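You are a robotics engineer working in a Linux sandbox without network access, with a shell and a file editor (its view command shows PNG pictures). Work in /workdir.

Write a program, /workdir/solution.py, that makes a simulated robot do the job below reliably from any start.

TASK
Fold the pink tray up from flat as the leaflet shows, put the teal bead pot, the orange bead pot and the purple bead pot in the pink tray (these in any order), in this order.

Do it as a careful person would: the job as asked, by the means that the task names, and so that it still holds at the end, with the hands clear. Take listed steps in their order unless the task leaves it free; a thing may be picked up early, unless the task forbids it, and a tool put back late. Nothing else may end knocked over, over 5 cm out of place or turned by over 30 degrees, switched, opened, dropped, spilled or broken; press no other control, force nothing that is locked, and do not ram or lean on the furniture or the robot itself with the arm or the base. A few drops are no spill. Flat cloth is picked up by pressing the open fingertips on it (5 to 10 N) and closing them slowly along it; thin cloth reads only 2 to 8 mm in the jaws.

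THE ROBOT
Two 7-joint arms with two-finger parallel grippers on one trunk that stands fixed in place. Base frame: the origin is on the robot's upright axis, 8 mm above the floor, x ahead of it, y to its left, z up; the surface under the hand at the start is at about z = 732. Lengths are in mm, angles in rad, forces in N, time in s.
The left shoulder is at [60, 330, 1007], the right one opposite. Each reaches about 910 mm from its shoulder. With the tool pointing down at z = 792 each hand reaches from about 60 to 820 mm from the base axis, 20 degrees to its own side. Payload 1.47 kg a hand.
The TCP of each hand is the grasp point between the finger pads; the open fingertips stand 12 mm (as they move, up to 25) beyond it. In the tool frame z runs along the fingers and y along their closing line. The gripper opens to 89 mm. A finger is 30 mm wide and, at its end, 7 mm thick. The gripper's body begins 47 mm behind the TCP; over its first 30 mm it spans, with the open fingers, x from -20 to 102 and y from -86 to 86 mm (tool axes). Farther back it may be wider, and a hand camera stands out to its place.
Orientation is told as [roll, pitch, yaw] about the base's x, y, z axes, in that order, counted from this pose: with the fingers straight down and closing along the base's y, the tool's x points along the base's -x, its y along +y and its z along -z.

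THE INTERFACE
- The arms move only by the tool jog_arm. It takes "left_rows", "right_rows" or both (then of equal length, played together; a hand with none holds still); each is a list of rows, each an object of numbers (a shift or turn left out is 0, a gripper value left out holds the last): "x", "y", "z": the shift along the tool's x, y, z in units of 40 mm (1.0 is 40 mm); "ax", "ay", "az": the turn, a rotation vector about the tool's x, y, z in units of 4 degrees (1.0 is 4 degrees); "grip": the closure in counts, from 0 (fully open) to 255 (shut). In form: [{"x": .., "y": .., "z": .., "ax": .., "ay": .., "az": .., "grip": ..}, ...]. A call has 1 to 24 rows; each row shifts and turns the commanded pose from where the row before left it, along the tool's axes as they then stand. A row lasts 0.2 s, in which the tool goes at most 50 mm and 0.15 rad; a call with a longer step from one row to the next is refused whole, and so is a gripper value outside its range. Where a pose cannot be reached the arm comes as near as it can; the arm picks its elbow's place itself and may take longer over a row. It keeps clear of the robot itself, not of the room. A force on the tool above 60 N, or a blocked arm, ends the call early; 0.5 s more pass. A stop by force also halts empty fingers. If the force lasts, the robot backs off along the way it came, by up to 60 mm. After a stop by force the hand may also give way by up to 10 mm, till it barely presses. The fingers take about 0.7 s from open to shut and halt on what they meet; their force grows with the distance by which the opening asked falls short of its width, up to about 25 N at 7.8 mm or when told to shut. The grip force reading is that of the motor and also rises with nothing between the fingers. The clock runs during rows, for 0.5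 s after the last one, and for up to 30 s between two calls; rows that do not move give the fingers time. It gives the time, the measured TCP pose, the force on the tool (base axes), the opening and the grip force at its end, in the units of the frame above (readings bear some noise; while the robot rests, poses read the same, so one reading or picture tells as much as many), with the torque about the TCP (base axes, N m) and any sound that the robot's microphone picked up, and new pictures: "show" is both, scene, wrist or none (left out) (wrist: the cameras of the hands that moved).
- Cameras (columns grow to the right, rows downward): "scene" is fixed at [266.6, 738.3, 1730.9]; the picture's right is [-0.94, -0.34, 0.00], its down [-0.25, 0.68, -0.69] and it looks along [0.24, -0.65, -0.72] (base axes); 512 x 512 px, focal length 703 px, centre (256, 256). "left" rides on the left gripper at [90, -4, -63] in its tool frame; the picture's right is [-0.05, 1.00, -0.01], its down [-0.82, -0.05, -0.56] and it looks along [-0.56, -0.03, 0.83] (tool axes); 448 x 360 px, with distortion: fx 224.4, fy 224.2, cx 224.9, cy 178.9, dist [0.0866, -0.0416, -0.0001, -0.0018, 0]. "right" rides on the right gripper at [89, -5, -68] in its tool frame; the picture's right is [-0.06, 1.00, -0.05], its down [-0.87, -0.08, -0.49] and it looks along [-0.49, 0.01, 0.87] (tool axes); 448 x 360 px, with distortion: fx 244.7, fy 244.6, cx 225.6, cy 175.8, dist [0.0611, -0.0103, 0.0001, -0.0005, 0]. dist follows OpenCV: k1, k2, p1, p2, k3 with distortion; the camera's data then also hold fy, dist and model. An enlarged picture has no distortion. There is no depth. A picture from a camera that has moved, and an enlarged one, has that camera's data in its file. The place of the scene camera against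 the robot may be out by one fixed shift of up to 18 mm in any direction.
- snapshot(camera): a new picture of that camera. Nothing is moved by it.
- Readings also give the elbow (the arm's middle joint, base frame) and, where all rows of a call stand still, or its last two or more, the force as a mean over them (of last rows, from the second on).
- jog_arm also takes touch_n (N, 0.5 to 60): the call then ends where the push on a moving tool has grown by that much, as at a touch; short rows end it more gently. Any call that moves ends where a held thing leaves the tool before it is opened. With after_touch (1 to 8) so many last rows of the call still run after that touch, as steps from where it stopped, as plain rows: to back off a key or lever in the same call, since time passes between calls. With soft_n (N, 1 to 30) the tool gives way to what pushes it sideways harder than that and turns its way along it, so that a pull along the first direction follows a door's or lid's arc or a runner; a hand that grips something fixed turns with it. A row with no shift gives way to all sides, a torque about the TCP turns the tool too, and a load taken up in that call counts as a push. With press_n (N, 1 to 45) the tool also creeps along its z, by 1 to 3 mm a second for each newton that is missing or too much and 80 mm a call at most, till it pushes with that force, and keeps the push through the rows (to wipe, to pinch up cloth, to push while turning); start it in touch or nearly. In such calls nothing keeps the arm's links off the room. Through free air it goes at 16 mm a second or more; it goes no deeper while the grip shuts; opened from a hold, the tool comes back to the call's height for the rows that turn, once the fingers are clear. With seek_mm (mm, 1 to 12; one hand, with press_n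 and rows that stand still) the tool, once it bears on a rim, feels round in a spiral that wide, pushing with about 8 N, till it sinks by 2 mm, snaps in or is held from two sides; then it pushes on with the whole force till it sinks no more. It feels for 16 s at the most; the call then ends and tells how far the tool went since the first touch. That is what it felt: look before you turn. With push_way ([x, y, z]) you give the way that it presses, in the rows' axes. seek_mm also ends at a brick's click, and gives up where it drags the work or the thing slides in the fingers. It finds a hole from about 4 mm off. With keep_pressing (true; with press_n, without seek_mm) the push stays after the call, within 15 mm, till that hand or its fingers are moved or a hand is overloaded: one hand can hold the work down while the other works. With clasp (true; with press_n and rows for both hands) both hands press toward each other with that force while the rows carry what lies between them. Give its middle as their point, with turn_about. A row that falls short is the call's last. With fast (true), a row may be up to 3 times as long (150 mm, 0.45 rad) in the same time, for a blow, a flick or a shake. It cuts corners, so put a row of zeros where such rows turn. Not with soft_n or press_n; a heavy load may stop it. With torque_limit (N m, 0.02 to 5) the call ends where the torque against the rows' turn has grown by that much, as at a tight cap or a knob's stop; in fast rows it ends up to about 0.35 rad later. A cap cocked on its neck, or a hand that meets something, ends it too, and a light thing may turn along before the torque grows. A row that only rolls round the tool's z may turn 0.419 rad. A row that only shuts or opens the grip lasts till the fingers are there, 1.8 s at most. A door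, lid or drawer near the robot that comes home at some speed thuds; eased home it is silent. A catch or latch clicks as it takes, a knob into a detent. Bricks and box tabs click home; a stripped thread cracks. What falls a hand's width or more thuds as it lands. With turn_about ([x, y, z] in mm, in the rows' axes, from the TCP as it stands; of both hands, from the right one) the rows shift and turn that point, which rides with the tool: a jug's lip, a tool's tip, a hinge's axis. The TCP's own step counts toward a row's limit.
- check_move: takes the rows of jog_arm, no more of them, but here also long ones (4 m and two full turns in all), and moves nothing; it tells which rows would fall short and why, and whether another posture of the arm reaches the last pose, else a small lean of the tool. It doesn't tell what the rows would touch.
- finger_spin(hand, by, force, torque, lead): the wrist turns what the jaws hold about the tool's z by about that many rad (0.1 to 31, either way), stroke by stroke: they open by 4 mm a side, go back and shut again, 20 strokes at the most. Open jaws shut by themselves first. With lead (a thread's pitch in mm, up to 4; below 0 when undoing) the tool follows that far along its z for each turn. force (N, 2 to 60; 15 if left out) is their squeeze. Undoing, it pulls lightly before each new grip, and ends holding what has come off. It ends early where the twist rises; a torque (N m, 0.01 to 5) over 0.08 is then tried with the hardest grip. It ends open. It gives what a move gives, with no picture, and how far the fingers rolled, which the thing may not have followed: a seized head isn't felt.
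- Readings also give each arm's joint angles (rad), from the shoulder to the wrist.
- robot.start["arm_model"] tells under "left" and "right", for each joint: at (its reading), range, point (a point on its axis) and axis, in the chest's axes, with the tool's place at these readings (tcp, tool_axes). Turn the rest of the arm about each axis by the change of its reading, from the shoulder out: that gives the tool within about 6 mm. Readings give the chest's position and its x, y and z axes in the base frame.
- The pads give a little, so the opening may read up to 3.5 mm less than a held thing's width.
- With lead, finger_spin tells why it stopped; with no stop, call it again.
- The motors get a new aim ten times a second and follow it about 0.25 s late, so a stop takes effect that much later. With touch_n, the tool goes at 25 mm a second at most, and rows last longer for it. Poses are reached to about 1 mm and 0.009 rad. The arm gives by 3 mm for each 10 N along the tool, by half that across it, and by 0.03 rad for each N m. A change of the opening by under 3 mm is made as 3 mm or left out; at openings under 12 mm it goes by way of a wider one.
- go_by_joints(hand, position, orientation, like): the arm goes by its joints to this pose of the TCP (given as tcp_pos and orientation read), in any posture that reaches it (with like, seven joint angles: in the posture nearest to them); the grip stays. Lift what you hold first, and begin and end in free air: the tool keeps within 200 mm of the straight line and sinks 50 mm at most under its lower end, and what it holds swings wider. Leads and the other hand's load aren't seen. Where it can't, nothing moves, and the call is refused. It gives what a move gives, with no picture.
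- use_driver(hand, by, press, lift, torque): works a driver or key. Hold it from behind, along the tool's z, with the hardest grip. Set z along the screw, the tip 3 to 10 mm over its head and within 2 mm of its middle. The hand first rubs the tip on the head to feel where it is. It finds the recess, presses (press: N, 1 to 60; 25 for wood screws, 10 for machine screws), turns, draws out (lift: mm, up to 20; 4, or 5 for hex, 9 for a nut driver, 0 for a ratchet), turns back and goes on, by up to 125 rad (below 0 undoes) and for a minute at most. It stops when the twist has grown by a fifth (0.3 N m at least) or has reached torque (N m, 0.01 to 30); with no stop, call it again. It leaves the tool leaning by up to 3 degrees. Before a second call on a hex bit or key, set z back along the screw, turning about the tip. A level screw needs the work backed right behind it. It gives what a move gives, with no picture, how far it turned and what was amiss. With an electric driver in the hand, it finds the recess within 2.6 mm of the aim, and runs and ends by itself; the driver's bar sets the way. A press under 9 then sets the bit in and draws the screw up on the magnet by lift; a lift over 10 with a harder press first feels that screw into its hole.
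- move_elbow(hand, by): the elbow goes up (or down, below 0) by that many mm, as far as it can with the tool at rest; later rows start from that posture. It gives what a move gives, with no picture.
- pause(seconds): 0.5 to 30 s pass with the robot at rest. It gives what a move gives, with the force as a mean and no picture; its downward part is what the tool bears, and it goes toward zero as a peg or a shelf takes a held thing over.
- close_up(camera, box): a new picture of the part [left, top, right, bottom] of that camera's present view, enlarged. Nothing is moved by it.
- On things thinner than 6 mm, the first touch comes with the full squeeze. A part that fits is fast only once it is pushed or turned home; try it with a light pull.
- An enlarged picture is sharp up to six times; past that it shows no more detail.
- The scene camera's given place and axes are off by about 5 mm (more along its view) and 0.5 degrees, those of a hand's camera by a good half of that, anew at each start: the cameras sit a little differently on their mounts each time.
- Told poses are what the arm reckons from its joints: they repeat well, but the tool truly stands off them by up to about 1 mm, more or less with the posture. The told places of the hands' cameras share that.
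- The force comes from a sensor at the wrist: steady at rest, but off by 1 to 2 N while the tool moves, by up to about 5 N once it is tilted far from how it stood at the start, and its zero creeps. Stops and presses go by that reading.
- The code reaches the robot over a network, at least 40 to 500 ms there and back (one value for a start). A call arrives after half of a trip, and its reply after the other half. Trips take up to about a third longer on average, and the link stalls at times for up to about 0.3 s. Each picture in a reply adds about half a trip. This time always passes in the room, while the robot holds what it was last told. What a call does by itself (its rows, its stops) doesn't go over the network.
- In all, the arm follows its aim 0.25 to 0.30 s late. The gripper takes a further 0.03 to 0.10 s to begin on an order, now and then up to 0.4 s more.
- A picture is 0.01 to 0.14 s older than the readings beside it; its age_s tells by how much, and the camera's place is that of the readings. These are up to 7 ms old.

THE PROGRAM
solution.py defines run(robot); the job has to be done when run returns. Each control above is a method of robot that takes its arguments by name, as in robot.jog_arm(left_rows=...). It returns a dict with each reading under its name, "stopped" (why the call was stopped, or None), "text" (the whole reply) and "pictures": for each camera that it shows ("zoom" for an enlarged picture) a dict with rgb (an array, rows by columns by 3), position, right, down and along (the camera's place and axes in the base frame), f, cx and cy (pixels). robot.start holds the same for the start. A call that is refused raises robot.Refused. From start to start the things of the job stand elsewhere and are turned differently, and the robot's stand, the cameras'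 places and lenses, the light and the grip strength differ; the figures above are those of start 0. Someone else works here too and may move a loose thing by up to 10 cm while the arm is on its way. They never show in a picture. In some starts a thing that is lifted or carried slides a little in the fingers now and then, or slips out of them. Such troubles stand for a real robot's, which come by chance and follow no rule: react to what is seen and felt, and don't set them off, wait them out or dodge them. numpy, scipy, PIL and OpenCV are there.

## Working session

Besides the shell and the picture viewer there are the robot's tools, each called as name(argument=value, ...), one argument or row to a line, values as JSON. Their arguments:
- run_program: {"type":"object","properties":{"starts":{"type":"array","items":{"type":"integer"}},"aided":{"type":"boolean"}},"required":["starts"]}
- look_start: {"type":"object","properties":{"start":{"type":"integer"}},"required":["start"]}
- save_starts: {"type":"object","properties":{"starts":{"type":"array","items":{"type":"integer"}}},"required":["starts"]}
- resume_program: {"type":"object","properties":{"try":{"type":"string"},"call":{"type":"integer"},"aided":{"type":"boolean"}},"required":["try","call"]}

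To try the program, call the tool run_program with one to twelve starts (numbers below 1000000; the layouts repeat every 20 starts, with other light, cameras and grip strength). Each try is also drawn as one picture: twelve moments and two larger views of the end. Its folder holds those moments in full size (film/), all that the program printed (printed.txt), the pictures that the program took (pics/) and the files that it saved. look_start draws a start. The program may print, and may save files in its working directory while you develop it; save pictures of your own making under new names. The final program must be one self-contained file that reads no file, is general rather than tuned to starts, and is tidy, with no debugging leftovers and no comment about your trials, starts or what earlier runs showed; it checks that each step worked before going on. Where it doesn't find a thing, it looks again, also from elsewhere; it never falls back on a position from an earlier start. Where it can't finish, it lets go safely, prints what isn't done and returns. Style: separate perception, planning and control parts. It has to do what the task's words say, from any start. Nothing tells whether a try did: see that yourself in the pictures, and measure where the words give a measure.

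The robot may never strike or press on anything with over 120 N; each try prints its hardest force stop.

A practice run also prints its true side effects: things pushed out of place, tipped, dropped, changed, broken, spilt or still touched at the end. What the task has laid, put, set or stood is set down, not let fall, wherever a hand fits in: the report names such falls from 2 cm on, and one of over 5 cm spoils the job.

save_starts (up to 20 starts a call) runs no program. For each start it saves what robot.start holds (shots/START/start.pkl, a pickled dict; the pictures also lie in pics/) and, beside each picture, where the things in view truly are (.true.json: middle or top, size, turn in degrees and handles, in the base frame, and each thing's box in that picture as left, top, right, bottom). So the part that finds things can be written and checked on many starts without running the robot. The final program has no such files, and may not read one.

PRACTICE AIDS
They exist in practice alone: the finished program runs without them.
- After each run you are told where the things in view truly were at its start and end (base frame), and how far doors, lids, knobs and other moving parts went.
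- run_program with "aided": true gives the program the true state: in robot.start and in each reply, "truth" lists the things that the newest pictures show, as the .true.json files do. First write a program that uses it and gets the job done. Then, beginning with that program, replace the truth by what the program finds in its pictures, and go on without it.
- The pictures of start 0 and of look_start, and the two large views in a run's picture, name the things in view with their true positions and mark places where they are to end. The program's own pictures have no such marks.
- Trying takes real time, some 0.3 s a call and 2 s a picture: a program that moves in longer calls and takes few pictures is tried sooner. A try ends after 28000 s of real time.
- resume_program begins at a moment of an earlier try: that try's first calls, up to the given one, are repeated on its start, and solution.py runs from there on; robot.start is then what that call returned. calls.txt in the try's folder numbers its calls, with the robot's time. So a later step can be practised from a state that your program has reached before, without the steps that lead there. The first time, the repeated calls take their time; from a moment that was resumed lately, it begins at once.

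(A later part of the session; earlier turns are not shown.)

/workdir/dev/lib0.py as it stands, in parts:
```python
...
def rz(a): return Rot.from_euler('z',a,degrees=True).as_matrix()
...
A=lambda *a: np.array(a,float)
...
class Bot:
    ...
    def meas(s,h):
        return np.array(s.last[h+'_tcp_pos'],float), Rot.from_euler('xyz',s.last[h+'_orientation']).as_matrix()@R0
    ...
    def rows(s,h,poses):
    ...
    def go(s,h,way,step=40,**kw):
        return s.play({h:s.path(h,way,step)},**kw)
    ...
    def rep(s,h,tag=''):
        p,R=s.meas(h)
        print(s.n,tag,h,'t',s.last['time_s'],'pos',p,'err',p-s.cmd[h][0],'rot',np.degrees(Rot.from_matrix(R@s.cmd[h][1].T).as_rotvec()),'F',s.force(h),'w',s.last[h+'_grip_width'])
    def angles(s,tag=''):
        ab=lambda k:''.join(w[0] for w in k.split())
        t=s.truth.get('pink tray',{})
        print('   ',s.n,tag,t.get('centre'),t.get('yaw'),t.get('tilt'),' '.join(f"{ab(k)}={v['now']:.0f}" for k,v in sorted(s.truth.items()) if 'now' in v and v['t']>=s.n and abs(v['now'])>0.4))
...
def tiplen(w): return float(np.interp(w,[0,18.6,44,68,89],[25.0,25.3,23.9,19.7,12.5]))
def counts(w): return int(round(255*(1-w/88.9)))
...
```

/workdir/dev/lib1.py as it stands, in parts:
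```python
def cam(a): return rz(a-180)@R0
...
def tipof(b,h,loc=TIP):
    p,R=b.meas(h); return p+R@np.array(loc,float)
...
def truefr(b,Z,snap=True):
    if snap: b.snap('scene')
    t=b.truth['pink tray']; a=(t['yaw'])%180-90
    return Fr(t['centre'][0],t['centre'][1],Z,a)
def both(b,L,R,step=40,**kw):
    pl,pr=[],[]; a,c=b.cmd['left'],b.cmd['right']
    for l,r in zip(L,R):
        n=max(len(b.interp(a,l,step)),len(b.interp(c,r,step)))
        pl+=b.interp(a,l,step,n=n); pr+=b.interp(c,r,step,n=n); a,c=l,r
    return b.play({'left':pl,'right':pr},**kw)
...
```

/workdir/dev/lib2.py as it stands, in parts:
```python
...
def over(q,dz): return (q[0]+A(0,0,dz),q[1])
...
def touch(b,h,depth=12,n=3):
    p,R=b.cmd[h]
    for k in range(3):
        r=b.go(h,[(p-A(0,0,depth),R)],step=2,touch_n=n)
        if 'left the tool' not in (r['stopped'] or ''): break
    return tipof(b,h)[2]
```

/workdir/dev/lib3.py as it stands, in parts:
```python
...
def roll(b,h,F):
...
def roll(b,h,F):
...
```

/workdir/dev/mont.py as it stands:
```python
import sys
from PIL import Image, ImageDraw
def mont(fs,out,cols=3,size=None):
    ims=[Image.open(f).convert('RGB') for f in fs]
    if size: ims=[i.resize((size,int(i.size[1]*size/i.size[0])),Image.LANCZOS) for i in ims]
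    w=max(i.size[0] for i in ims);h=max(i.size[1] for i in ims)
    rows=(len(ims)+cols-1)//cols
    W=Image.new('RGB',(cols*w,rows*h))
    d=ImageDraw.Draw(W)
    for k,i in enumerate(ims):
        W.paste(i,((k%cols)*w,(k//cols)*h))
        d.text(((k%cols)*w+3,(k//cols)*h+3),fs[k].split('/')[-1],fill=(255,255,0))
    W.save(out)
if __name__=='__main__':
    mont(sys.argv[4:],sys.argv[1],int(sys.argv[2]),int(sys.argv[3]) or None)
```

View /workdir/dev/m.png

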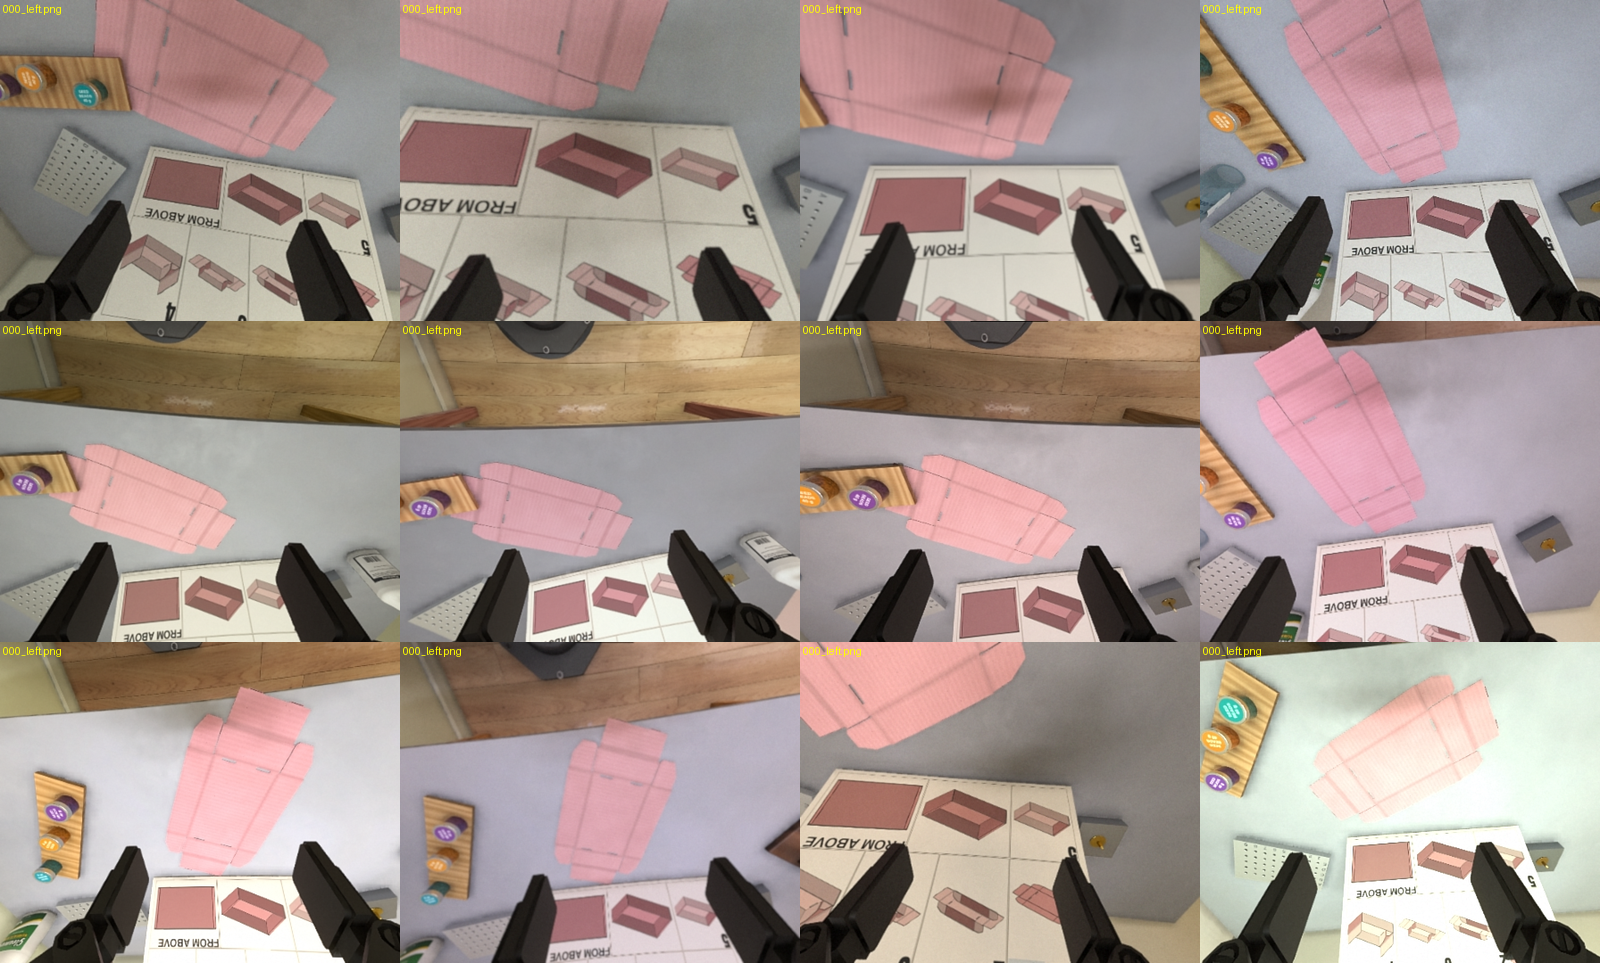

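```bash
cd /workdir && cat > dev/e28.py <<'E'
import pickle
def main(robot):
    b=Bot(robot); b.scene=robot.start['pictures']['scene']; log=[]
    def snap(h,tag): log.append((tag,h,b.snap(h),b.meas(h)))
    up=lambda h:(A(*b.cmd[h][0][:2],1120),b.cmd[h][1])
    both(b,[up('left')],[up('right')])
    PARK={'left':(A(450,350,1130),cam(90)),'right':(A(430,-250,1130),cam(-90))}
    for h in ('right','left'): b.joints(h,*PARK[h])
    for h in ('right','left'): snap(h,'high')
    t=b.truth['pink tray']; Z=t['centre'][2]-1; F=truefr(b,Z,False); truth0={k:dict(v) for k,v in b.truth.items()}
    for h,sg in (('right',-1),('left',1)):
        p=F.o+A(-30,0,210)
        b.go(h,[(A(p[0],p[1],1100),cam(90*sg)),(p,cam(90*sg))]); snap(h,'low')
        b.go(h,[(p,cam(0))]); snap(h,'low')
        b.go(h,[(p,cam(-80*sg))]); snap(h,'low')
        if h=='right': b.go(h,[(A(p[0],p[1],1100),cam(0)),PARK[h]])
    pickle.dump((log,truth0),open('log.pkl','wb'))
    h='left'; R=cam(0); w=70; loc=A(0,0,tiplen(w))
    b.go(h,[(F.o+A(0,0,150),R,counts(w)),(F.o+A(0,0,tiplen(w)+10),R)]); touch(b,h,16,3); print('dz',tipof(b,h,loc)[2]-Z)
    p=b.cmd[h][0]-A(0,0,4); b.go(h,[(p,R)],step=2); b.rep(h); print(F.o,F.a)
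    b.go(h,[(p+A(0,50,0),R)],step=8); b.rep(h); b.snap(h); G=truefr(b,Z,False); print('moved',G.o-F.o,G.a-F.a)
    b.go(h,[(p+A(0,50,0),rz(-15*np.sign(F.a))@R)],step=8); b.rep(h); b.snap(h); G=truefr(b,Z,False); print('moved',G.o-F.o,G.a-F.a)
    b.go(h,[over(b.cmd[h],8),over(b.cmd[h],100)]); b.snap('right'); print(truth0['pot board']['centre'],b.truth['pot board']['centre'])
E
cat dev/lib0.py dev/lib1.py dev/lib2.py dev/lib3.py dev/e28.py > solution.py
```

```text
(no output)
```

run_program(
  starts=[1,2,16,19],
  aided=true,
)

```text
start 1: the program ran to its end; ended at 54 s after 27 calls; force stops 0; side effects: none; picture: runs/041_start1/film.png
truly, at the start (base frame, mm): pink tray middle [429.0, 90.0, 742.0], turned -109.0 degrees; bead pot middle [452.0, -106.0, 771.0], turned 94.0 degrees; pink tray inside top [433.0, 89.0, 743.0], turned -109.0 degrees; bead pot middle [434.0, -187.0, 771.0], turned 171.0 degrees; bead pot middle [454.0, -258.0, 770.0], turned -139.0 degrees; pink tray back wall middle [506.0, 63.0, 742.0], turned to -0.0 degrees (shut 90.0, open 0.0); pot board middle [448.0, -185.0, 748.0], turned -177.0 degrees; pink tray front wall middle [352.0, 117.0, 742.0], turned to -0.0 degrees (shut 90.0, open 0.0); pink tray left outer wall middle [469.0, 202.0, 742.0], turned to 0.0 degrees (shut 90.0, open 0.0); gift tray leaflet middle [671.0, 170.0, 874.0], turned -95.0 degrees; pink tray left back ear middle [544.0, 175.0, 742.0], turned to 0.0 degrees (shut 90.0, open 0.0); pink tray left wall top middle [477.0, 226.0, 742.0], turned to -0.0 degrees (shut 90.0, open 0.0); pink tray right outer wall middle [389.0, -22.0, 742.0], turned to -0.0 degrees (shut 90.0, open 0.0); pink tray left front ear middle [393.0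, 229.0, 742.0], turned to -0.0 degrees (shut 90.0, open 0.0); pink tray right back ear middle [465.0, -49.0, 742.0], turned to -0.0 degrees (shut 90.0, open 0.0); pink tray left inner wall middle [485.0, 249.0, 742.0], turned to -0.0 degrees (shut 90.0, open 0.0)
truly, at the end (base frame, mm): pink tray middle [429.0, 127.0, 742.0], turned -108.0 degrees; bead pot middle [463.0, -103.0, 771.0], turned 91.0 degrees; pink tray inside top [433.0, 126.0, 743.0], turned -108.0 degrees; bead pot middle [441.0, -184.0, 771.0], turned 168.0 degrees; bead pot middle [457.0, -255.0, 770.0], turned -142.0 degrees; pink tray front wall middle [351.0, 153.0, 742.0], turned to 0.0 degrees (shut 90.0, open 0.0); pink tray back wall middle [506.0, 101.0, 742.0], turned to 0.0 degrees (shut 90.0, open 0.0); pink tray left outer wall middle [466.0, 240.0, 742.0], turned to 0.0 degrees (shut 90.0, open 0.0); pink tray left front ear middle [390.0, 265.0, 742.0], turned to 0.0 degrees (shut 90.0, open 0.0); pink tray right outer wall middle [391.0, 14.0, 742.0], turned to -0.0 degrees (shut 90.0, open 0.0); pink tray left wall top middle [474.0, 264.0, 742.0], turned to -0.0 degrees (shut 90.0, open 0.0); pink tray left back ear middle [542.0, 215.0, 742.0], turned to 0.0 degrees (shut 90.0, open 0.0); pink tray right front ear middle [315.0, 39.0, 742.0], turned to 0.0 degrees (shut 90.0, open 0.0); pink tray right back ear middle [467.0, -11.0, 742.0], turned to 0.0 degrees (shut 90.0, open 0.0); pink tray right wall top middle [383.0, -10.0, 742.0], turned to -0.0 degrees (shut 90.0, open 0.0); pink tray left inner wall middle [482.0, 288.0, 742.0], turned to -0.0 degrees (shut 90.0, open 0.0)
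truly, parts that move: pink tray back wall turns from 90 (shut) to 0 (open) degrees: -0 at the start, -0 to -0 on the way, 0 at the end; pink tray front wall turns from 90 (shut) to 0 (open) degrees: -0 at the start, -0 to -0 on the way, 0 at the end; pink tray left outer wall turns from 90 (shut) to 0 (open) degrees: 0 at the start, 0 to 0 on the way, 0 at the end; pink tray left back ear turns from 90 (shut) to 0 (open) degrees: 0 at the start, 0 to 0 on the way, 0 at the end; pink tray left wall top turns from 90 (shut) to 0 (open) degrees: -0 at the start, -0 to -0 on the way, -0 at the end; pink tray right outer wall turns from 90 (shut) to 0 (open) degrees: -0 at the start, -0 to -0 on the way, -0 at the end; pink tray left front ear turns from 90 (shut) to 0 (open) degrees: -0 at the start, -0 to -0 on the way, 0 at the end; pink tray right back ear turns from 90 (shut) to 0 (open) degrees: -0 at the start, -0 to -0 on the way, 0 at the end

start 2: the program ran to its end; ended at 16 s after 6 calls; force stops 0; side effects: none; picture: runs/041_start2/film.png
truly, at the start (base frame, mm): pink tray middle [557.0, 156.0, 750.0], turned 160.0 degrees; bead pot middle [685.0, -247.0, 777.0], turned -78.0 degrees; pink tray inside top [556.0, 153.0, 751.0], turned 160.0 degrees; bead pot middle [595.0, -190.0, 777.0], turned -43.0 degrees; bead pot middle [525.0, -144.0, 777.0], turned -179.0 degrees; pink tray right back ear middle [418.0, 122.0, 750.0], turned to -0.0 degrees (shut 90.0, open 0.0); pink tray right outer wall middle [446.0, 197.0, 750.0], turned to 0.0 degrees (shut 90.0, open 0.0); pink tray right wall top middle [422.0, 206.0, 750.0], turned to -0.0 degrees (shut 90.0, open 0.0); pink tray back wall middle [529.0, 80.0, 750.0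], turned to -0.0 degrees (shut 90.0, open 0.0); pink tray right inner wall middle [398.0, 215.0, 750.0], turned to -0.0 degrees (shut 90.0, open 0.0); pink tray right front ear middle [473.0, 272.0, 750.0], turned to -0.0 degrees (shut 90.0, open 0.0); pink tray front wall middle [585.0, 233.0, 750.0], turned to -0.0 degrees (shut 90.0, open 0.0); bottle of distilled water middle [519.0, -413.0, 844.0], turned 41.0 degrees; pink tray left back ear middle [641.0, 40.0, 750.0], turned to 0.0 degrees (shut 90.0, open 0.0); pot board middle [601.0, -194.0, 754.0], turned 66.0 degrees; pink tray left outer wall middle [669.0, 116.0, 750.0], turned to 0.0 degrees (shut 90.0, open 0.0)
truly, at the end (base frame, mm): pink tray middle [557.0, 156.0, 750.0], turned 160.0 degrees; bead pot middle [685.0, -247.0, 777.0], turned -78.0 degrees; pink tray inside top [556.0, 153.0, 751.0], turned 160.0 degrees; bead pot middle [595.0, -190.0, 777.0], turned -43.0 degrees; bead pot middle [525.0, -144.0, 777.0], turned -179.0 degrees; pink tray back wall middle [529.0, 80.0, 750.0], turned to -0.0 degrees (shut 90.0, open 0.0); pink tray right back ear middle [418.0, 122.0, 750.0], turned to -0.0 degrees (shut 90.0, open 0.0); pink tray right outer wall middle [446.0, 197.0, 750.0], turned to 0.0 degrees (shut 90.0, open 0.0); pink tray right wall top middle [422.0, 206.0, 750.0], turned to -0.0 degrees (shut 90.0, open 0.0); pink tray left back ear middle [641.0, 40.0, 750.0], turned to 0.0 degrees (shut 90.0, open 0.0); pink tray front wall middle [585.0, 233.0, 750.0], turned to -0.0 degrees (shut 90.0, open 0.0); pink tray left outer wall middle [669.0, 116.0, 750.0], turned to 0.0 degrees (shut 90.0, open 0.0); pink tray right front ear middle [473.0, 272.0, 750.0], turned to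 -0.0 degrees (shut 90.0, open 0.0); pink tray right inner wall middle [398.0, 215.0, 750.0], turned to -0.0 degrees (shut 90.0, open 0.0); pink tray left wall top middle [693.0, 107.0, 750.0], turned to -0.0 degrees (shut 90.0, open 0.0); pink tray left inner wall middle [716.0, 98.0, 750.0], turned to -0.0 degrees (shut 90.0, open 0.0)
truly, parts that move: pink tray right back ear turns from 90 (shut) to 0 (open) degrees: -0 at the start, -0 to -0 on the way, -0 at the end; pink tray right outer wall turns from 90 (shut) to 0 (open) degrees: 0 at the start, 0 to 0 on the way, 0 at the end; pink tray right wall top turns from 90 (shut) to 0 (open) degrees: -0 at the start, -0 to -0 on the way, -0 at the end; pink tray back wall turns from 90 (shut) to 0 (open) degrees: -0 at the start, -0 to -0 on the way, -0 at the end; pink tray right inner wall turns from 90 (shut) to 0 (open) degrees: -0 at the start, -0 to -0 on the way, -0 at the end; pink tray right front ear turns from 90 (shut) to 0 (open) degrees: -0 at the start, -0 to -0 on the way, -0 at the end; pink tray front wall turns from 90 (shut) to 0 (open) degrees: -0 at the start, -0 to -0 on the way, -0 at the end; pink tray left back ear turns from 90 (shut) to 0 (open) degrees: 0 at the start, 0 to 0 on the way, 0 at the end

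start 16: the program ran to its end; ended at 50 s after 27 calls; force stops 0; side effects: none; picture: runs/041_start16/film.png
truly, at the start (base frame, mm): pink tray middle [614.0, 22.0, 741.0], turned -115.0 degrees; bead pot middle [545.0, -324.0, 769.0], turned -20.0 degrees; pink tray inside top [618.0, 20.0, 742.0], turned -115.0 degrees; bead pot middle [523.0, -244.0, 770.0], turned 79.0 degrees; bead pot middle [531.0, -166.0, 771.0], turned -35.0 degrees; pot board middle [536.0, -242.0, 747.0], turned 4.0 degrees; pink tray front wall middle [540.0, 56.0, 741.0], turned to 0.0 degrees (shut 90.0, open 0.0); pink tray left front ear middle [591.0, 163.0, 741.0], turned to 0.0 degrees (shut 90.0, open 0.0); pink tray right front ear middle [492.0, -53.0, 741.0], turned to -0.0 degrees (shut 90.0, open 0.0); pink tray right inner wall middle [544.0, -132.0, 741.0], turned to 0.1 degrees (shut 90.0, open 0.0); pink tray left outer wall middle [664.0, 130.0, 741.0], turned to 0.0 degrees (shut 90.0, open 0.0); pink tray right wall top middle [554.0, -109.0, 741.0], turned to -0.0 degrees (shut 90.0, open 0.0); pink tray left wall top middle [675.0, 153.0, 741.0], turned to -0.0 degrees (shut 90.0, open 0.0); pink tray right outer wall middle [565.0, -86.0, 741.0], turned to -0.0 degrees (shut 90.0, open 0.0); pink tray left inner wall middle [685.0, 175.0, 741.0], turned to -0.0 degrees (shut 90.0, open 0.0); pink tray right back ear middle [637.0, -120.0, 741.0], turned to -0.0 degrees (shut 90.0, open 0.0)
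truly, at the end (base frame, mm): pink tray middle [614.0, 22.0, 741.0], turned -115.0 degrees; bead pot middle [545.0, -324.0, 769.0], turned -20.0 degrees; pink tray inside top [618.0, 21.0, 742.0], turned -115.0 degrees; bead pot middle [523.0, -244.0, 770.0], turned 79.0 degrees; bead pot middle [531.0, -166.0, 771.0], turned -35.0 degrees; pink tray front wall middle [540.0, 56.0, 741.0], turned to 0.0 degrees (shut 90.0, open 0.0); pink tray left outer wall middle [663.0, 131.0, 741.0], turned to 0.0 degrees (shut 90.0, open 0.0); pink tray left front ear middle [591.0, 164.0, 741.0], turned to 0.0 degrees (shut 90.0, open 0.0); pink tray left wall top middle [674.0, 154.0, 741.0], turned to -0.0 degrees (shut 90.0, open 0.0); pink tray back wall middle [688.0, -12.0, 741.0], turned to 0.0 degrees (shut 90.0, open 0.0); pink tray left back ear middle [736.0, 97.0, 741.0], turned to 0.0 degrees (shut 90.0, open 0.0); pink tray left inner wall middle [684.0, 176.0, 741.0], turned to -0.0 degrees (shut 90.0, open 0.0); pink tray right outer wall middle [565.0, -86.0, 741.0], turned to 0.0 degrees (shut 90.0, open 0.0); pink tray right front ear middle [492.0, -52.0, 741.0], turned to 0.0 degrees (shut 90.0, open 0.0); pink tray right wall top middle [554.0, -109.0, 741.0], turned to -0.1 degrees (shut 90.0, open 0.0); pink tray right back ear middle [637.0, -119.0, 741.0], turned to 0.0 degrees (shut 90.0, open 0.0)
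truly, parts that move: pink tray front wall turns from 90 (shut) to 0 (open) degrees: 0 at the start, 0 to 0 on the way, 0 at the end; pink tray left front ear turns from 90 (shut) to 0 (open) degrees: 0 at the start, 0 to 0 on the way, 0 at the end; pink tray right front ear turns from 90 (shut) to 0 (open) degrees: -0 at the start, -0 to -0 on the way, 0 at the end; pink tray right inner wall turns from 90 (shut) to 0 (open) degrees: 0.1 at the start, 0.1 to 0.1 on the way, 0.1 at the end; pink tray left outer wall turns from 90 (shut) to 0 (open) degrees: 0 at the start, 0 to 0 on the way, 0 at the end; pink tray right wall top turns from 90 (shut) to 0 (open) degrees: -0 at the start, -0.1 to -0 on the way, -0.1 at the end; pink tray left wall top turns from 90 (shut) to 0 (open) degrees: -0 at the start, -0 to -0 on the way, -0 at the end; pink tray right outer wall turns from 90 (shut) to 0 (open) degrees: -0 at the start, -0 to -0 on the way, 0 at the end

start 19: the program ran to its end; ended at 16 s after 6 calls; force stops 0; side effects: none; picture: runs/041_start19/film.png
truly, at the start (base frame, mm): pink tray middle [566.0, 123.0, 748.0], turned -67.0 degrees; bead pot middle [467.0, -221.0, 779.0], turned -77.0 degrees; pink tray inside top [570.0, 125.0, 749.0], turned -67.0 degrees; bead pot middle [468.0, -125.0, 779.0], turned 110.0 degrees; bead pot middle [465.0, -52.0, 779.0], turned -130.0 degrees; spray bottle middle [601.0, -382.0, 882.0], turned -170.0 degrees; pot board middle [467.0, -139.0, 754.0], turned 5.0 degrees; bottle of distilled water middle [453.0, -412.0, 843.0], turned 151.0 degrees; pink tray right front ear middle [539.0, -17.0, 748.0], turned to -0.0 degrees (shut 90.0, open 0.0); pink tray right inner wall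 middle [632.0, -33.0, 748.0], turned to -0.0 degrees (shut 90.0, open 0.0); pink tray right wall top middle [622.0, -10.0, 748.0], turned to -0.0 degrees (shut 90.0, open 0.0); pink tray right outer wall middle [612.0, 14.0, 748.0], turned to 0.0 degrees (shut 90.0, open 0.0); pink tray left front ear middle [446.0, 202.0, 748.0], turned to -0.0 degrees (shut 90.0, open 0.0); pink tray left wall top middle [510.0, 256.0, 748.0], turned to -0.0 degrees (shut 90.0, open 0.0); pink tray left outer wall middle [520.0, 233.0, 748.0], turned to 0.0 degrees (shut 90.0, open 0.0); pink tray left inner wall middle [501.0, 279.0, 748.0], turned to -0.0 degrees (shut 90.0, open 0.0)
truly, at the end (base frame, mm): pink tray middle [566.0, 123.0, 748.0], turned -67.0 degrees; bead pot middle [467.0, -221.0, 779.0], turned -77.0 degrees; pink tray inside top [570.0, 125.0, 749.0], turned -67.0 degrees; bead pot middle [468.0, -125.0, 779.0], turned 110.0 degrees; bead pot middle [465.0, -52.0, 779.0], turned -130.0 degrees; pink tray front wall middle [491.0, 92.0, 748.0], turned to -0.0 degrees (shut 90.0, open 0.0); pink tray right front ear middle [539.0, -17.0, 748.0], turned to -0.0 degrees (shut 90.0, open 0.0); pink tray right outer wall middle [612.0, 14.0, 748.0], turned to 0.0 degrees (shut 90.0, open 0.0); pink tray back wall middle [641.0, 155.0, 748.0], turned to -0.0 degrees (shut 90.0, open 0.0); pink tray left front ear middle [446.0, 202.0, 748.0], turned to -0.0 degrees (shut 90.0, open 0.0); pink tray right wall top middle [622.0, -10.0, 748.0], turned to -0.0 degrees (shut 90.0, open 0.0); pink tray left outer wall middle [520.0, 233.0, 748.0], turned to 0.0 degrees (shut 90.0, open 0.0); pink tray right inner wall middle [632.0, -33.0, 748.0], turned to -0.0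 degrees (shut 90.0, open 0.0); pink tray right back ear middle [686.0, 45.0, 748.0], turned to 0.0 degrees (shut 90.0, open 0.0); pink tray left wall top middle [510.0, 256.0, 748.0], turned to -0.0 degrees (shut 90.0, open 0.0); gift tray leaflet middle [805.0, 167.0, 880.0], turned -85.0 degrees
truly, parts that move: pink tray right front ear turns from 90 (shut) to 0 (open) degrees: -0 at the start, -0 to -0 on the way, -0 at the end; pink tray right inner wall turns from 90 (shut) to 0 (open) degrees: -0 at the start, -0 to -0 on the way, -0 at the end; pink tray right wall top turns from 90 (shut) to 0 (open) degrees: -0 at the start, -0 to -0 on the way, -0 at the end; pink tray right outer wall turns from 90 (shut) to 0 (open) degrees: 0 at the start, 0 to 0 on the way, 0 at the end; pink tray left front ear turns from 90 (shut) to 0 (open) degrees: -0 at the start, -0 to -0 on the way, -0 at the end; pink tray left wall top turns from 90 (shut) to 0 (open) degrees: -0 at the start, -0 to -0 on the way, -0 at the end; pink tray left outer wall turns from 90 (shut) to 0 (open) degrees: 0 at the start, 0 to 0 on the way, 0 at the end; pink tray left inner wall turns from 90 (shut) to 0 (open) degrees: -0 at the start, -0 to -0 on the way, -0 at the end
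```

```bash
cd /workdir && cat > dev/lastn.sh <<'E'
#!/bin/bash
cd /workdir; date
for d in $(ls -d runs/* | tail -$1); do echo "== $d"; grep -v '^####' $d/printed.txt | grep -v '^ *$' | sed 's/rot \[[^]]*\]//' | grep -E "${3:-.}" | cut -c1-${2:-200}; done
E
chmod +x dev/lastn.sh; dev/lastn.sh 4
```

```text
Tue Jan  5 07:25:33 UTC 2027
== runs/041_start1
dz 1.3857523142729633
21  left t 46.8 pos [428.8  89.8 760.9] err [ 0.  -0.3  3.5]  F [-3.2  1.5  8.3] w 70.8
[429.  90. 741.] -19.0
22  left t 49.0 pos [429.9 137.6 761. ] err [ 1.1 -2.5  3.6]  F [-0.9 -2.3  7.9] w 71.1
moved [ 2. 37.  0.] 0.0
24  left t 51.1 pos [430.7 139.9 760.8] err [ 1.9 -0.2  3.4]  F [0.6 1.5 6.9] w 70.8
moved [ 0. 37.  0.] 1.0
[448.0, -185.0, 748.0] [448.0, -185.0, 748.0]
== runs/041_start16
dz 1.1858759068632025
21  left t 43.9 pos [614.5  21.9 759.8] err [ 0.  -0.2  3.6]  F [-2.5  1.1  6.6] w 70.3
[614.  22. 740.] -25.0
22  left t 46.0 pos [614.3  68.6 759.8] err [-0.2 -3.5  3.6]  F [ 0.1 -3.5  5.7] w 70.7
moved [0. 0. 0.] 0.0
24  left t 47.6 pos [615.5  72.6 760.2] err [1.  0.5 4. ]  F [0.7 0.6 6.4] w 70.3
moved [0. 0. 0.] 0.0
[536.0, -242.0, 747.0] [536.0, -242.0, 747.0]
== runs/041_start19
6 SHORT right t 16.1 pos [ 525.9   90.5 1101.6] err [-10.1 -32.5 144.6]  F [ 0.   0.2 -0.1] w 88.8
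]
right hand out of reach, approached as far as the arm can: row 10 (row 10: the arm is stretched; short by 35.0 mm and 0.0 rad)
right joints allow a turn about the tool's z of: [0.698, -5.411]
chest position: [0.1, -0.0, 1006.9]
chest axes: [[1.0, 0.0001, 0.0], [-0.0001, 1.0, 0.0], [0.0, 0.0, 1.0]]
== runs/041_start2
6 SHORT right t 16.4 pos [ 513.4  101.7 1104.5] err [-13.6 -54.3 145.5]  F [-0.1 -0.4 -0.1] w 88.8
 1172.0]
right hand out of reach, approached as far as the arm can: row 10 (row 10: the arm is stretched; short by 17.0 mm and 0.0 rad)
right joints allow a turn about the tool's z of: [0.698, -5.411]
chest position: [0.0, -0.0, 1007.2]
chest axes: [[1.0, 0.0, 0.0], [0.0, 1.0, 0.0], [0.0, 0.0, 1.0]]
```

```bash
cd /workdir && python dev/mont.py dev/m.png 4 400 $(for s in 1 2 16 19; do ls runs/041_start$s/pics/00[45]_{right,left}.png 2>/dev/null; done) $(ls runs/041_start16/pics/0{07,09,11}_right.png runs/041_start16/pics/014_left.png)
```

```text
ls: cannot access 'runs/041_start16/pics/007_right.png': No such file or directory
ls: cannot access 'runs/041_start16/pics/009_right.png': No such file or directory
ls: cannot access 'runs/041_start16/pics/014_left.png': No such file or directory
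```

View /workdir/dev/m.png

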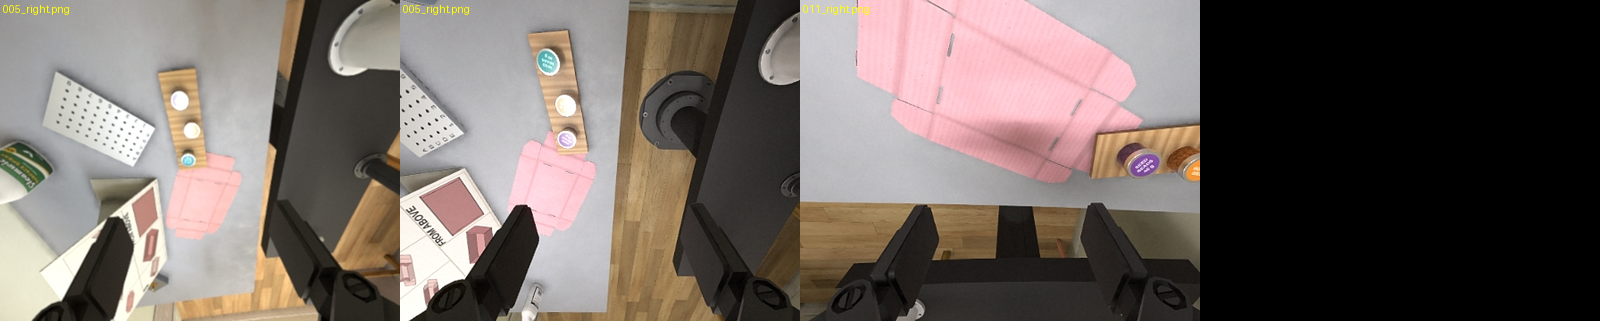

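```bash
mkdir -p /workdir/src && cd /workdir && cat > src/a_base.py <<'E'
"""Folds the pink roll-end tray from its flat blank and packs the three bead pots into it.

The file has four parts: shared geometry, perception, planning and control.
Lengths are in mm, angles in degrees and forces in N. The tray's frame has its origin on the
table under the middle of the base, x across the tray (away from the robot) and y along it.
"""
import re
from collections import namedtuple
from itertools import product

import cv2
import numpy as np
from scipy import ndimage
from scipy.optimize import least_squares
from scipy.spatial.transform import Rotation

# ======================================================================================
# Geometry
# ======================================================================================

LEFT, RIGHT = 1, -1                  # a hand, and the end of the tray on that hand's side
FAR, NEAR = 1, -1                    # the tray's long walls
HANDS = (RIGHT, LEFT)
WALLS = (NEAR, FAR)
NAME = {LEFT: 'left', RIGHT: 'right'}

CARD = 1.5                           # thickness of the card
WALL_X, END_Y, EAR_Y = 58.5, 96.0, 93.5      # where the creases round the base lie
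WALL, RIM, INNER = 46.0, 5.0, 44.0   # long and outer walls, top of an end, inner wall
FLAP = WALL + RIM + INNER            # an end flap when it is straight
EAR = 54.0

OPEN = 88.9                          # widest opening of a gripper
FINGER_HALF = 15.0                   # half the width of a finger

Pose = namedtuple('Pose', 'p R width', defaults=[None])


def vec(*values):
    return np.array(values, float)


def sin(angle):
    return np.sin(np.radians(angle))


def cos(angle):
    return np.cos(np.radians(angle))


def rot_x(angle):
    return np.array([[1, 0, 0], [0, cos(angle), -sin(angle)], [0, sin(angle), cos(angle)]])


def rot_y(angle):
    return np.array([[cos(angle), 0, sin(angle)], [0, 1, 0], [-sin(angle), 0, cos(angle)]])


def rot_z(angle):
    return np.array([[cos(angle), -sin(angle), 0], [sin(angle), cos(angle), 0], [0, 0, 1]])


def wrap(angle, period=360.0):
    return (angle + period / 2) % period - period / 2


class Frame(namedtuple('Frame', 'x y z yaw')):
    """An upright frame in the robot's base frame."""

    @property
    def origin(self):
        return vec(self.x, self.y, self.z)

    def to_base(self, points):
        return np.asarray(points, float) @ rot_z(self.yaw).T + self.origin

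    def from_base(self, points):
        return (np.asarray(points, float) - self.origin) @ rot_z(self.yaw)

    def turned(self, angle):
        return self._replace(yaw=self.yaw + angle)

    def gap(self, other):
        """How far the ends of the tray would lie apart in the two frames."""
        turn = np.radians(wrap(self.yaw - other.yaw, 180))
        return np.hypot(self.x - other.x, self.y - other.y) + END_Y * abs(turn)


class Failure(Exception):
    """A step did not work."""


E
cat > src/b_see.py <<'E'
# ======================================================================================
# Perception
# ======================================================================================

class View:
    """A picture from a hand camera, with its camera model and its colour classes."""

    def __init__(self, picture, mount):
        self.picture = picture
        self.mount = mount           # shift and turn of the camera on its bracket; shared per hand
        self.rgb = cv2.GaussianBlur(np.asarray(picture['rgb'], np.float32), (0, 0), 0.7) + 4
        self.height, self.width = self.rgb.shape[:2]
        self._classify()

    def _classify(self):
        red, green, blue = np.moveaxis(self.rgb, 2, 0)
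        redness, blueness = np.log(red / green), np.log(blue / green)
        grey = (green > 70) & (np.abs(redness) < 0.17) & (np.abs(blueness) < 0.25)
        if grey.any():               # colours count from the table's, which takes out the cast
            redness -= np.median(redness[grey])
            blueness -= np.median(blueness[grey])
        self.table_level = np.median(green[grey]) if grey.any() else 150.0
        self.redness, self.blueness = redness, blueness
        self.dark = self.rgb.max(axis=2) < 0.45 * self.table_level
        self.pink = ~self.dark & (redness > 0.13) & (blueness > -0.35 * redness) & (blueness < 0.6 * redness)
        self.neutral = ~self.dark & (np.hypot(redness, blueness) < 0.11)
        self.wood = ~self.dark & (redness > 0.08) & (blueness < -0.2)
        self.vote = np.where(self.pink, 1, np.where(self.dark, 0, -1)).astype(np.float32)

    def placement(self):
        """The camera's position, and its axes as rows."""
        axes = np.array([self.picture[key] for key in ('right', 'down', 'along')], float)
        position = np.array(self.picture['position'], float) + self.mount[:3] @ axes
        return position, cv2.Rodrigues(np.radians(self.mount[3:]))[0] @ axes

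    def project(self, points):
        """Pixels of base-frame points; those far outside the view stay outside the picture."""
        position, axes = self.placement()
        local = (np.asarray(points, float) - position) @ axes.T
        depth = np.maximum(local[..., 2], 1e-3)
        x, y = np.clip(local[..., 0] / depth, -8, 8), np.clip(local[..., 1] / depth, -8, 8)
        k1, k2, p1, p2, k3 = self.picture.get('dist', (0, 0, 0, 0, 0))
        r2 = np.minimum(x * x + y * y, 2.0)
        radial = 1 + r2 * (k1 + r2 * (k2 + r2 * k3))
        u = x * radial + 2 * p1 * x * y + p2 * (r2 + 2 * x * x)
        v = y * radial + p1 * (r2 + 2 * y * y) + 2 * p2 * x * y
        f = self.picture['f']
        return np.stack([self.picture['cx'] + f * u, self.picture['cy'] + self.picture.get('fy', f) * v], -1) - 0.5

    def contains(self, pixels, margin=0):
        return np.all((pixels >= margin) & (pixels <= vec(self.width, self.height) - 1 - margin), axis=-1)

    def sample(self, image, pixels, outside=0.0):
        coordinates = [pixels[..., 1], pixels[..., 0]]
        return ndimage.map_coordinates(image.astype(np.float32), coordinates, order=1, cval=outside)


class Tray:
    """The tray's frame and the angles of its creases (0 is flat, 90 is folded).

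    Creases are named ('wall', wall), ('ear', wall, end), ('outer', end) and ('roll', end);
    the last stands for each of the two creases along the top of an end.
    """

    def __init__(self, frame, angles=None):
        self.frame = frame
        self.angles = dict(angles or {})

    def __getitem__(self, crease):
        return self.angles.get(crease, 0.0)

    def changed(self, angles=None, frame=None):
        return Tray(frame or self.frame, {**self.angles, **(angles or {})})

    def panels(self):
        """The corners of each panel's middle plane, in the base frame."""
        def panel(origin, u, v, corners):
            return origin + np.array(corners, float) @ np.array([u, v])

        def strip(half, length):
            return [(-half, 0), (half, 0), (half, length), (-half, length)]

        across, along = vec(1, 0, 0), vec(0, 1, 0)
        found = {'base': panel(vec(0, -END_Y, 0), across, along, strip(WALL_X, 2 * END_Y))}
        for wall in WALLS:
            angle = self['wall', wall]
            up, inward = vec(wall * cos(angle), 0, sin(angle)), vec(-wall * sin(angle), 0, cos(angle))
            found['wall', wall] = panel(vec(wall * WALL_X, 0, 0), along, up, strip(EAR_Y, WALL))
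            for end in HANDS:
                angle = self['ear', wall, end]
                found['ear', wall, end] = panel(
                    vec(wall * WALL_X, end * EAR_Y, 0), end * cos(angle) * along + sin(angle) * inward, up,
                    [(0, 2), (EAR, 2), (EAR, 26), (33, 44), (0, 44)])
        for end in HANDS:
            origin, angle = vec(0, end * END_Y, 0), self['outer', end]
            for name, half, length in (('outer', 59, WALL), ('rim', 56.5, RIM), ('inner', 56.5, INNER)):
                way = vec(0, end * cos(angle), sin(angle))
                found[name, end] = panel(origin, across, way, strip(half, length))
                origin, angle = origin + length * way, angle + self['roll', end]
        return {name: self.frame.to_base(corners + vec(0, 0, CARD / 2)) for name, corners in found.items()}

    def edges(self, eye):
        """Both ends of every edge of the faces that are turned to the eye."""
        starts, ends = [], []
        for corners in self.panels().values():
            normal = np.cross(corners[1] - corners[0], corners[2] - corners[1])
            normal *= np.sign(normal @ (eye - corners[0])) / np.linalg.norm(normal)
            face = corners + normal * CARD / 2
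            starts.append(face)
            ends.append(np.roll(face, -1, axis=0))
        return np.vstack(starts), np.vstack(ends)

    def silhouette(self, view):
        mask = np.zeros((view.height, view.width), np.uint8)
        steps = np.linspace(0, 1, 4, endpoint=False)[None, :, None]
        for corners in self.panels().values():
            outline = corners[:, None] + steps * (np.roll(corners, -1, axis=0) - corners)[:, None]
            cv2.fillPoly(mask, [np.round(view.project(outline.reshape(-1, 3)) * 8).astype(np.int32)], 1, shift=3)
        return mask

    def agreement(self, views):
        """The share of the visible silhouette that is pink."""
        votes = np.concatenate([view.vote[self.silhouette(view) > 0] for view in views])
        return (votes > 0).sum() / max((votes != 0).sum(), 500)


def search_tray(tray, views, reach, turn):
    """The place, on a coarse grid round the tray's, where most of its panels cover pink."""
    points = []
    for corners in tray.panels().values():
        middle, sides = corners.mean(axis=0), (corners + np.roll(corners, 1, axis=0)) / 2
        points += [middle[None], middle + 0.85 * (corners - middle), middle + 0.85 * (sides - middle)]
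    points = tray.frame.from_base(np.vstack(points))
    steps = np.arange(-reach, reach + 1, 6.0)
    shifts = np.array([(x, y, 0) for x in steps for y in steps])
    best = (-np.inf, None)
    for yaw in tray.frame.yaw + np.arange(-turn, turn + 1, 3.0):
        placed = tray.frame._replace(yaw=yaw).to_base(points) + shifts[:, None]
        score = sum(view.sample(view.vote, view.project(placed)).sum(axis=1) for view in views)
        if score.max() > best[0]:
            best = (score.max(), Frame(*(tray.frame.origin + shifts[score.argmax()]), wrap(yaw, 180)))
    return tray.changed(frame=best[1])


def match_outline(tray, view, reach):
    """Pairs points on the model's outline with the nearest pink-to-ground step in the picture.

    Gives each point's edge and share along it, and the pixel found with the outline's normal.
    """
    starts, ends = tray.edges(view.placement()[0])
    counts = (np.linalg.norm(ends - starts, axis=1) / 6).astype(int)
    edge = np.repeat(np.arange(len(counts)), counts)
    share = np.concatenate([(np.arange(n) + 1) / (n + 1) for n in counts])[:, None]
    way = (ends - starts)[edge]
    pixel = view.project(starts[edge] + share * way)
    tangent = view.project(starts[edge] + (share + 0.01) * way) - pixel
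    normal = tangent[:, ::-1] * vec(1, -1) / (np.linalg.norm(tangent, axis=1, keepdims=True) + 1e-9)
    mask = tray.silhouette(view)
    ahead, behind = (view.sample(mask, pixel + side * 4 * normal) > 0.5 for side in (1, -1))
    normal[ahead] *= -1
    offsets = np.arange(-reach - 1, reach + 1.1, 0.25)
    profile = view.sample(view.redness, pixel[:, None] + offsets[:, None] * normal[:, None])
    drop = -ndimage.gaussian_filter1d(profile, 3, axis=1, order=1, mode='nearest')
    peak = np.argmax(drop * (1 - 0.3 * np.abs(offsets) / reach), axis=1)
    found = pixel + offsets[peak, None] * normal
    keep = ((ahead != behind) & view.contains(pixel, reach + 2) & (np.abs(offsets[peak]) < reach)
            & (view.sample(view.pink, found - 3 * normal) > 0.5)
            & (view.sample(view.neutral, found + 4 * normal) > 0.5))
    return edge[keep], share[keep], found[keep], normal[keep]


def fit_tray(tray, views, creases=(), height=False, mounts=()):
    """Fits the tray's place and the named creases to its outline in the views.

    The table's height and the cameras' mounts (changed in place) can be fitted along with them.
    """
    spread = np.r_[30, 30, 15 if height else 1e-3, 10, [25] * len(creases), ([2, 2, 3] + [0.3] * 3) * len(mounts)]
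    prior = np.r_[tray.frame, [tray[crease] for crease in creases], np.zeros(6 * len(mounts))]
    values = np.concatenate([prior[:4 + len(creases)], *mounts])

    def build(values):
        for mount, fitted in zip(mounts, values[4 + len(creases):].reshape(-1, 6)):
            mount[:] = fitted
        return tray.changed(dict(zip(creases, values[4:])), Frame(*values[:4]))

    def misfit(values):
        model, parts = build(values), []
        for view, (edge, share, found, normal) in zip(views, matches):
            starts, ends = model.edges(view.placement()[0])
            pixel = view.project(starts[edge] + share * (ends - starts)[edge])
            parts.append(np.sum((pixel - found) * normal, axis=1))
        return np.concatenate(parts)

    for reach in (14, 10, 7, 5, 3, 3):
        matches = [match_outline(build(values), view, reach) for view in views]
        error = misfit(values)
        slope = np.array([(misfit(values + step) - error) * 1e3 for step in np.diag(spread * 1e-3)]).T
        step = np.zeros(len(values))
        for scale in (reach, reach / 2, reach / 4):      # reweighted, so that stray matches drop out
            weight = 0.3 / (1 + ((error + slope @ step) / scale) ** 2)
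            step = -np.linalg.solve(slope.T * weight @ slope + np.eye(len(values)),
                                    slope.T * weight @ error + (values - prior) / spread)
        values = values + step * spread
    return build(values)


def table_grid(x_range, y_range, z, cell):
    x, y = np.meshgrid(np.arange(*x_range, cell), np.arange(*y_range, cell), indexing='ij')
    return np.stack([x, y, np.full(x.shape, z)], -1)


def find_blank(views, table_z):
    """The flat blank, searched for all over the table; None if it isn't in the views."""
    grid = table_grid((150, 900), (-450, 650), table_z, 5.0)
    votes = sum(view.sample(view.vote, view.project(grid)) for view in views)
    density = ndimage.gaussian_filter(votes, 10)
    x, y, _ = grid[np.unravel_index(density.argmax(), density.shape)]
    tray = search_tray(Tray(Frame(x, y, table_z, 0.0)), views, 84, 90)
    tray = fit_tray(fit_tray(tray, views, height=True), views, height=True)
    return tray if tray.agreement(views) > 0.75 else None


E
cat > dev/t1.py <<'E'
import sys,pickle,time
exec(open('src/a_base.py').read()+open('src/b_see.py').read())
np.set_printoptions(precision=2,suppress=True,linewidth=200)
def draw(v,tray,k=2):
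    im=cv2.resize(np.asarray(v.picture['rgb'],np.uint8),None,fx=k,fy=k,interpolation=cv2.INTER_CUBIC)[...,::-1].copy()
    s,e=tray.edges(v.placement()[0])
    for a,b in zip(s,e):
        P=(v.project(a+np.linspace(0,1,8)[:,None]*(b-a))+.5)*k-.5
        cv2.polylines(im,[np.round(P*8).astype(np.int32)],False,(255,0,0),1,cv2.LINE_AA,3)
    return im
if __name__=='__main__':
  ims=[]
  for s in (1,16):
    log,T=pickle.load(open(f'runs/041_start{s}/log.pkl','rb'))
    M={'left':np.zeros(6),'right':np.zeros(6)}
    V=[View(p,M[h]) for tag,h,p,_ in log]; print([k for k in log[0][2]])
    t0=time.time(); tr=find_blank(V[:2],740.); print(np.array(tr.frame),tr.agreement(V[:2]),time.time()-t0)
    tr=fit_tray(tr,V,height=True,mounts=list(M.values())); print(np.array(tr.frame),M,time.time()-t0)
    print(T['pink tray'])
    tr=fit_tray(tr.changed(frame=tr.frame._replace(z=T['pink tray']['centre'][2]-1)),V,mounts=list(M.values())); print(np.array(tr.frame),M)
    G=table_grid((-125,125),(-215,215),1.5,0.33)
    acc=[]
    for v in V[2:]:
        px=v.project(tr.frame.to_base(G)); im=np.stack([v.sample(v.rgb[...,c],px,np.nan) for c in range(3)],-1)
        im[v.sample(ndimage.binary_dilation(v.dark,iterations=3),px)>0]=np.nan; acc.append(im*170/v.table_level)
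    im=np.nan_to_num(np.nanmean(acc,0)).clip(0,255).astype(np.uint8)[...,::-1].copy()
    for c in Tray(Frame(0,0,0,0)).panels().values():
        for p in c: cv2.circle(im,(int((p[1]+215)/.33),int((p[0]+125)/.33)),2,(255,0,0),-1)
    ims.append(im)
  cv2.imwrite('dev/m.png',ims[1])
E
python dev/t1.py
```

```text
['position', 'right', 'down', 'along', 'f', 'cx', 'cy', 'fy', 'dist', 'model', 'age_s', 'rgb']
[429.39  89.57 749.55 -19.32] 0.9296346414073072 1.1878798007965088
[428.18  88.78 747.51 -19.28] {'left': array([-1.17,  0.73,  0.95, -0.06,  0.24, -0.21]), 'right': array([-1.  ,  0.97,  1.45,  0.04,  0.21, -0.03])} 1.9866580963134766
{'name': 'pink tray', 'centre': [429.0, 90.0, 742.0], 'size': [191.0, 117.0, 2.0], 'yaw': -109.0, 'tilt': 0, 'foot_top_z': [741.0, 743.0], 't': 5}
[428.19  88.87 741.   -19.27] {'left': array([-0.63, -2.04,  6.38, -0.16,  0.23, -0.18]), 'right': array([-1.38, -1.69,  6.92, -0.05,  0.22, -0.01])}
['position', 'right', 'down', 'along', 'f', 'cx', 'cy', 'fy', 'dist', 'model', 'age_s', 'rgb']
[613.15  22.94 742.87 -24.98] 0.9105844155844156 0.9652423858642578
[613.92  21.88 740.33 -24.73] {'left': array([-0.41, -0.44,  3.08,  0.  ,  0.03,  0.04]), 'right': array([-0.3 ,  0.44, -3.18,  0.17,  0.14, -0.12])} 1.779775619506836
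{'name': 'pink tray', 'centre': [614.0, 22.0, 741.0], 'size': [191.0, 117.0, 2.0], 'yaw': -115.0, 'tilt': 0, 'foot_top_z': [740.0, 742.0], 't': 5}
[613.92  21.89 740.   -24.73] {'left': array([-0.41, -0.57,  3.36,  0.  ,  0.02,  0.04]), 'right': array([-0.29,  0.31, -2.91,  0.17,  0.15, -0.12])}/workdir/dev/t1.py:26: RuntimeWarning: Mean of empty slice
  im=np.nan_to_num(np.nanmean(acc,0)).clip(0,255).astype(np.uint8)[...,::-1].copy()
```

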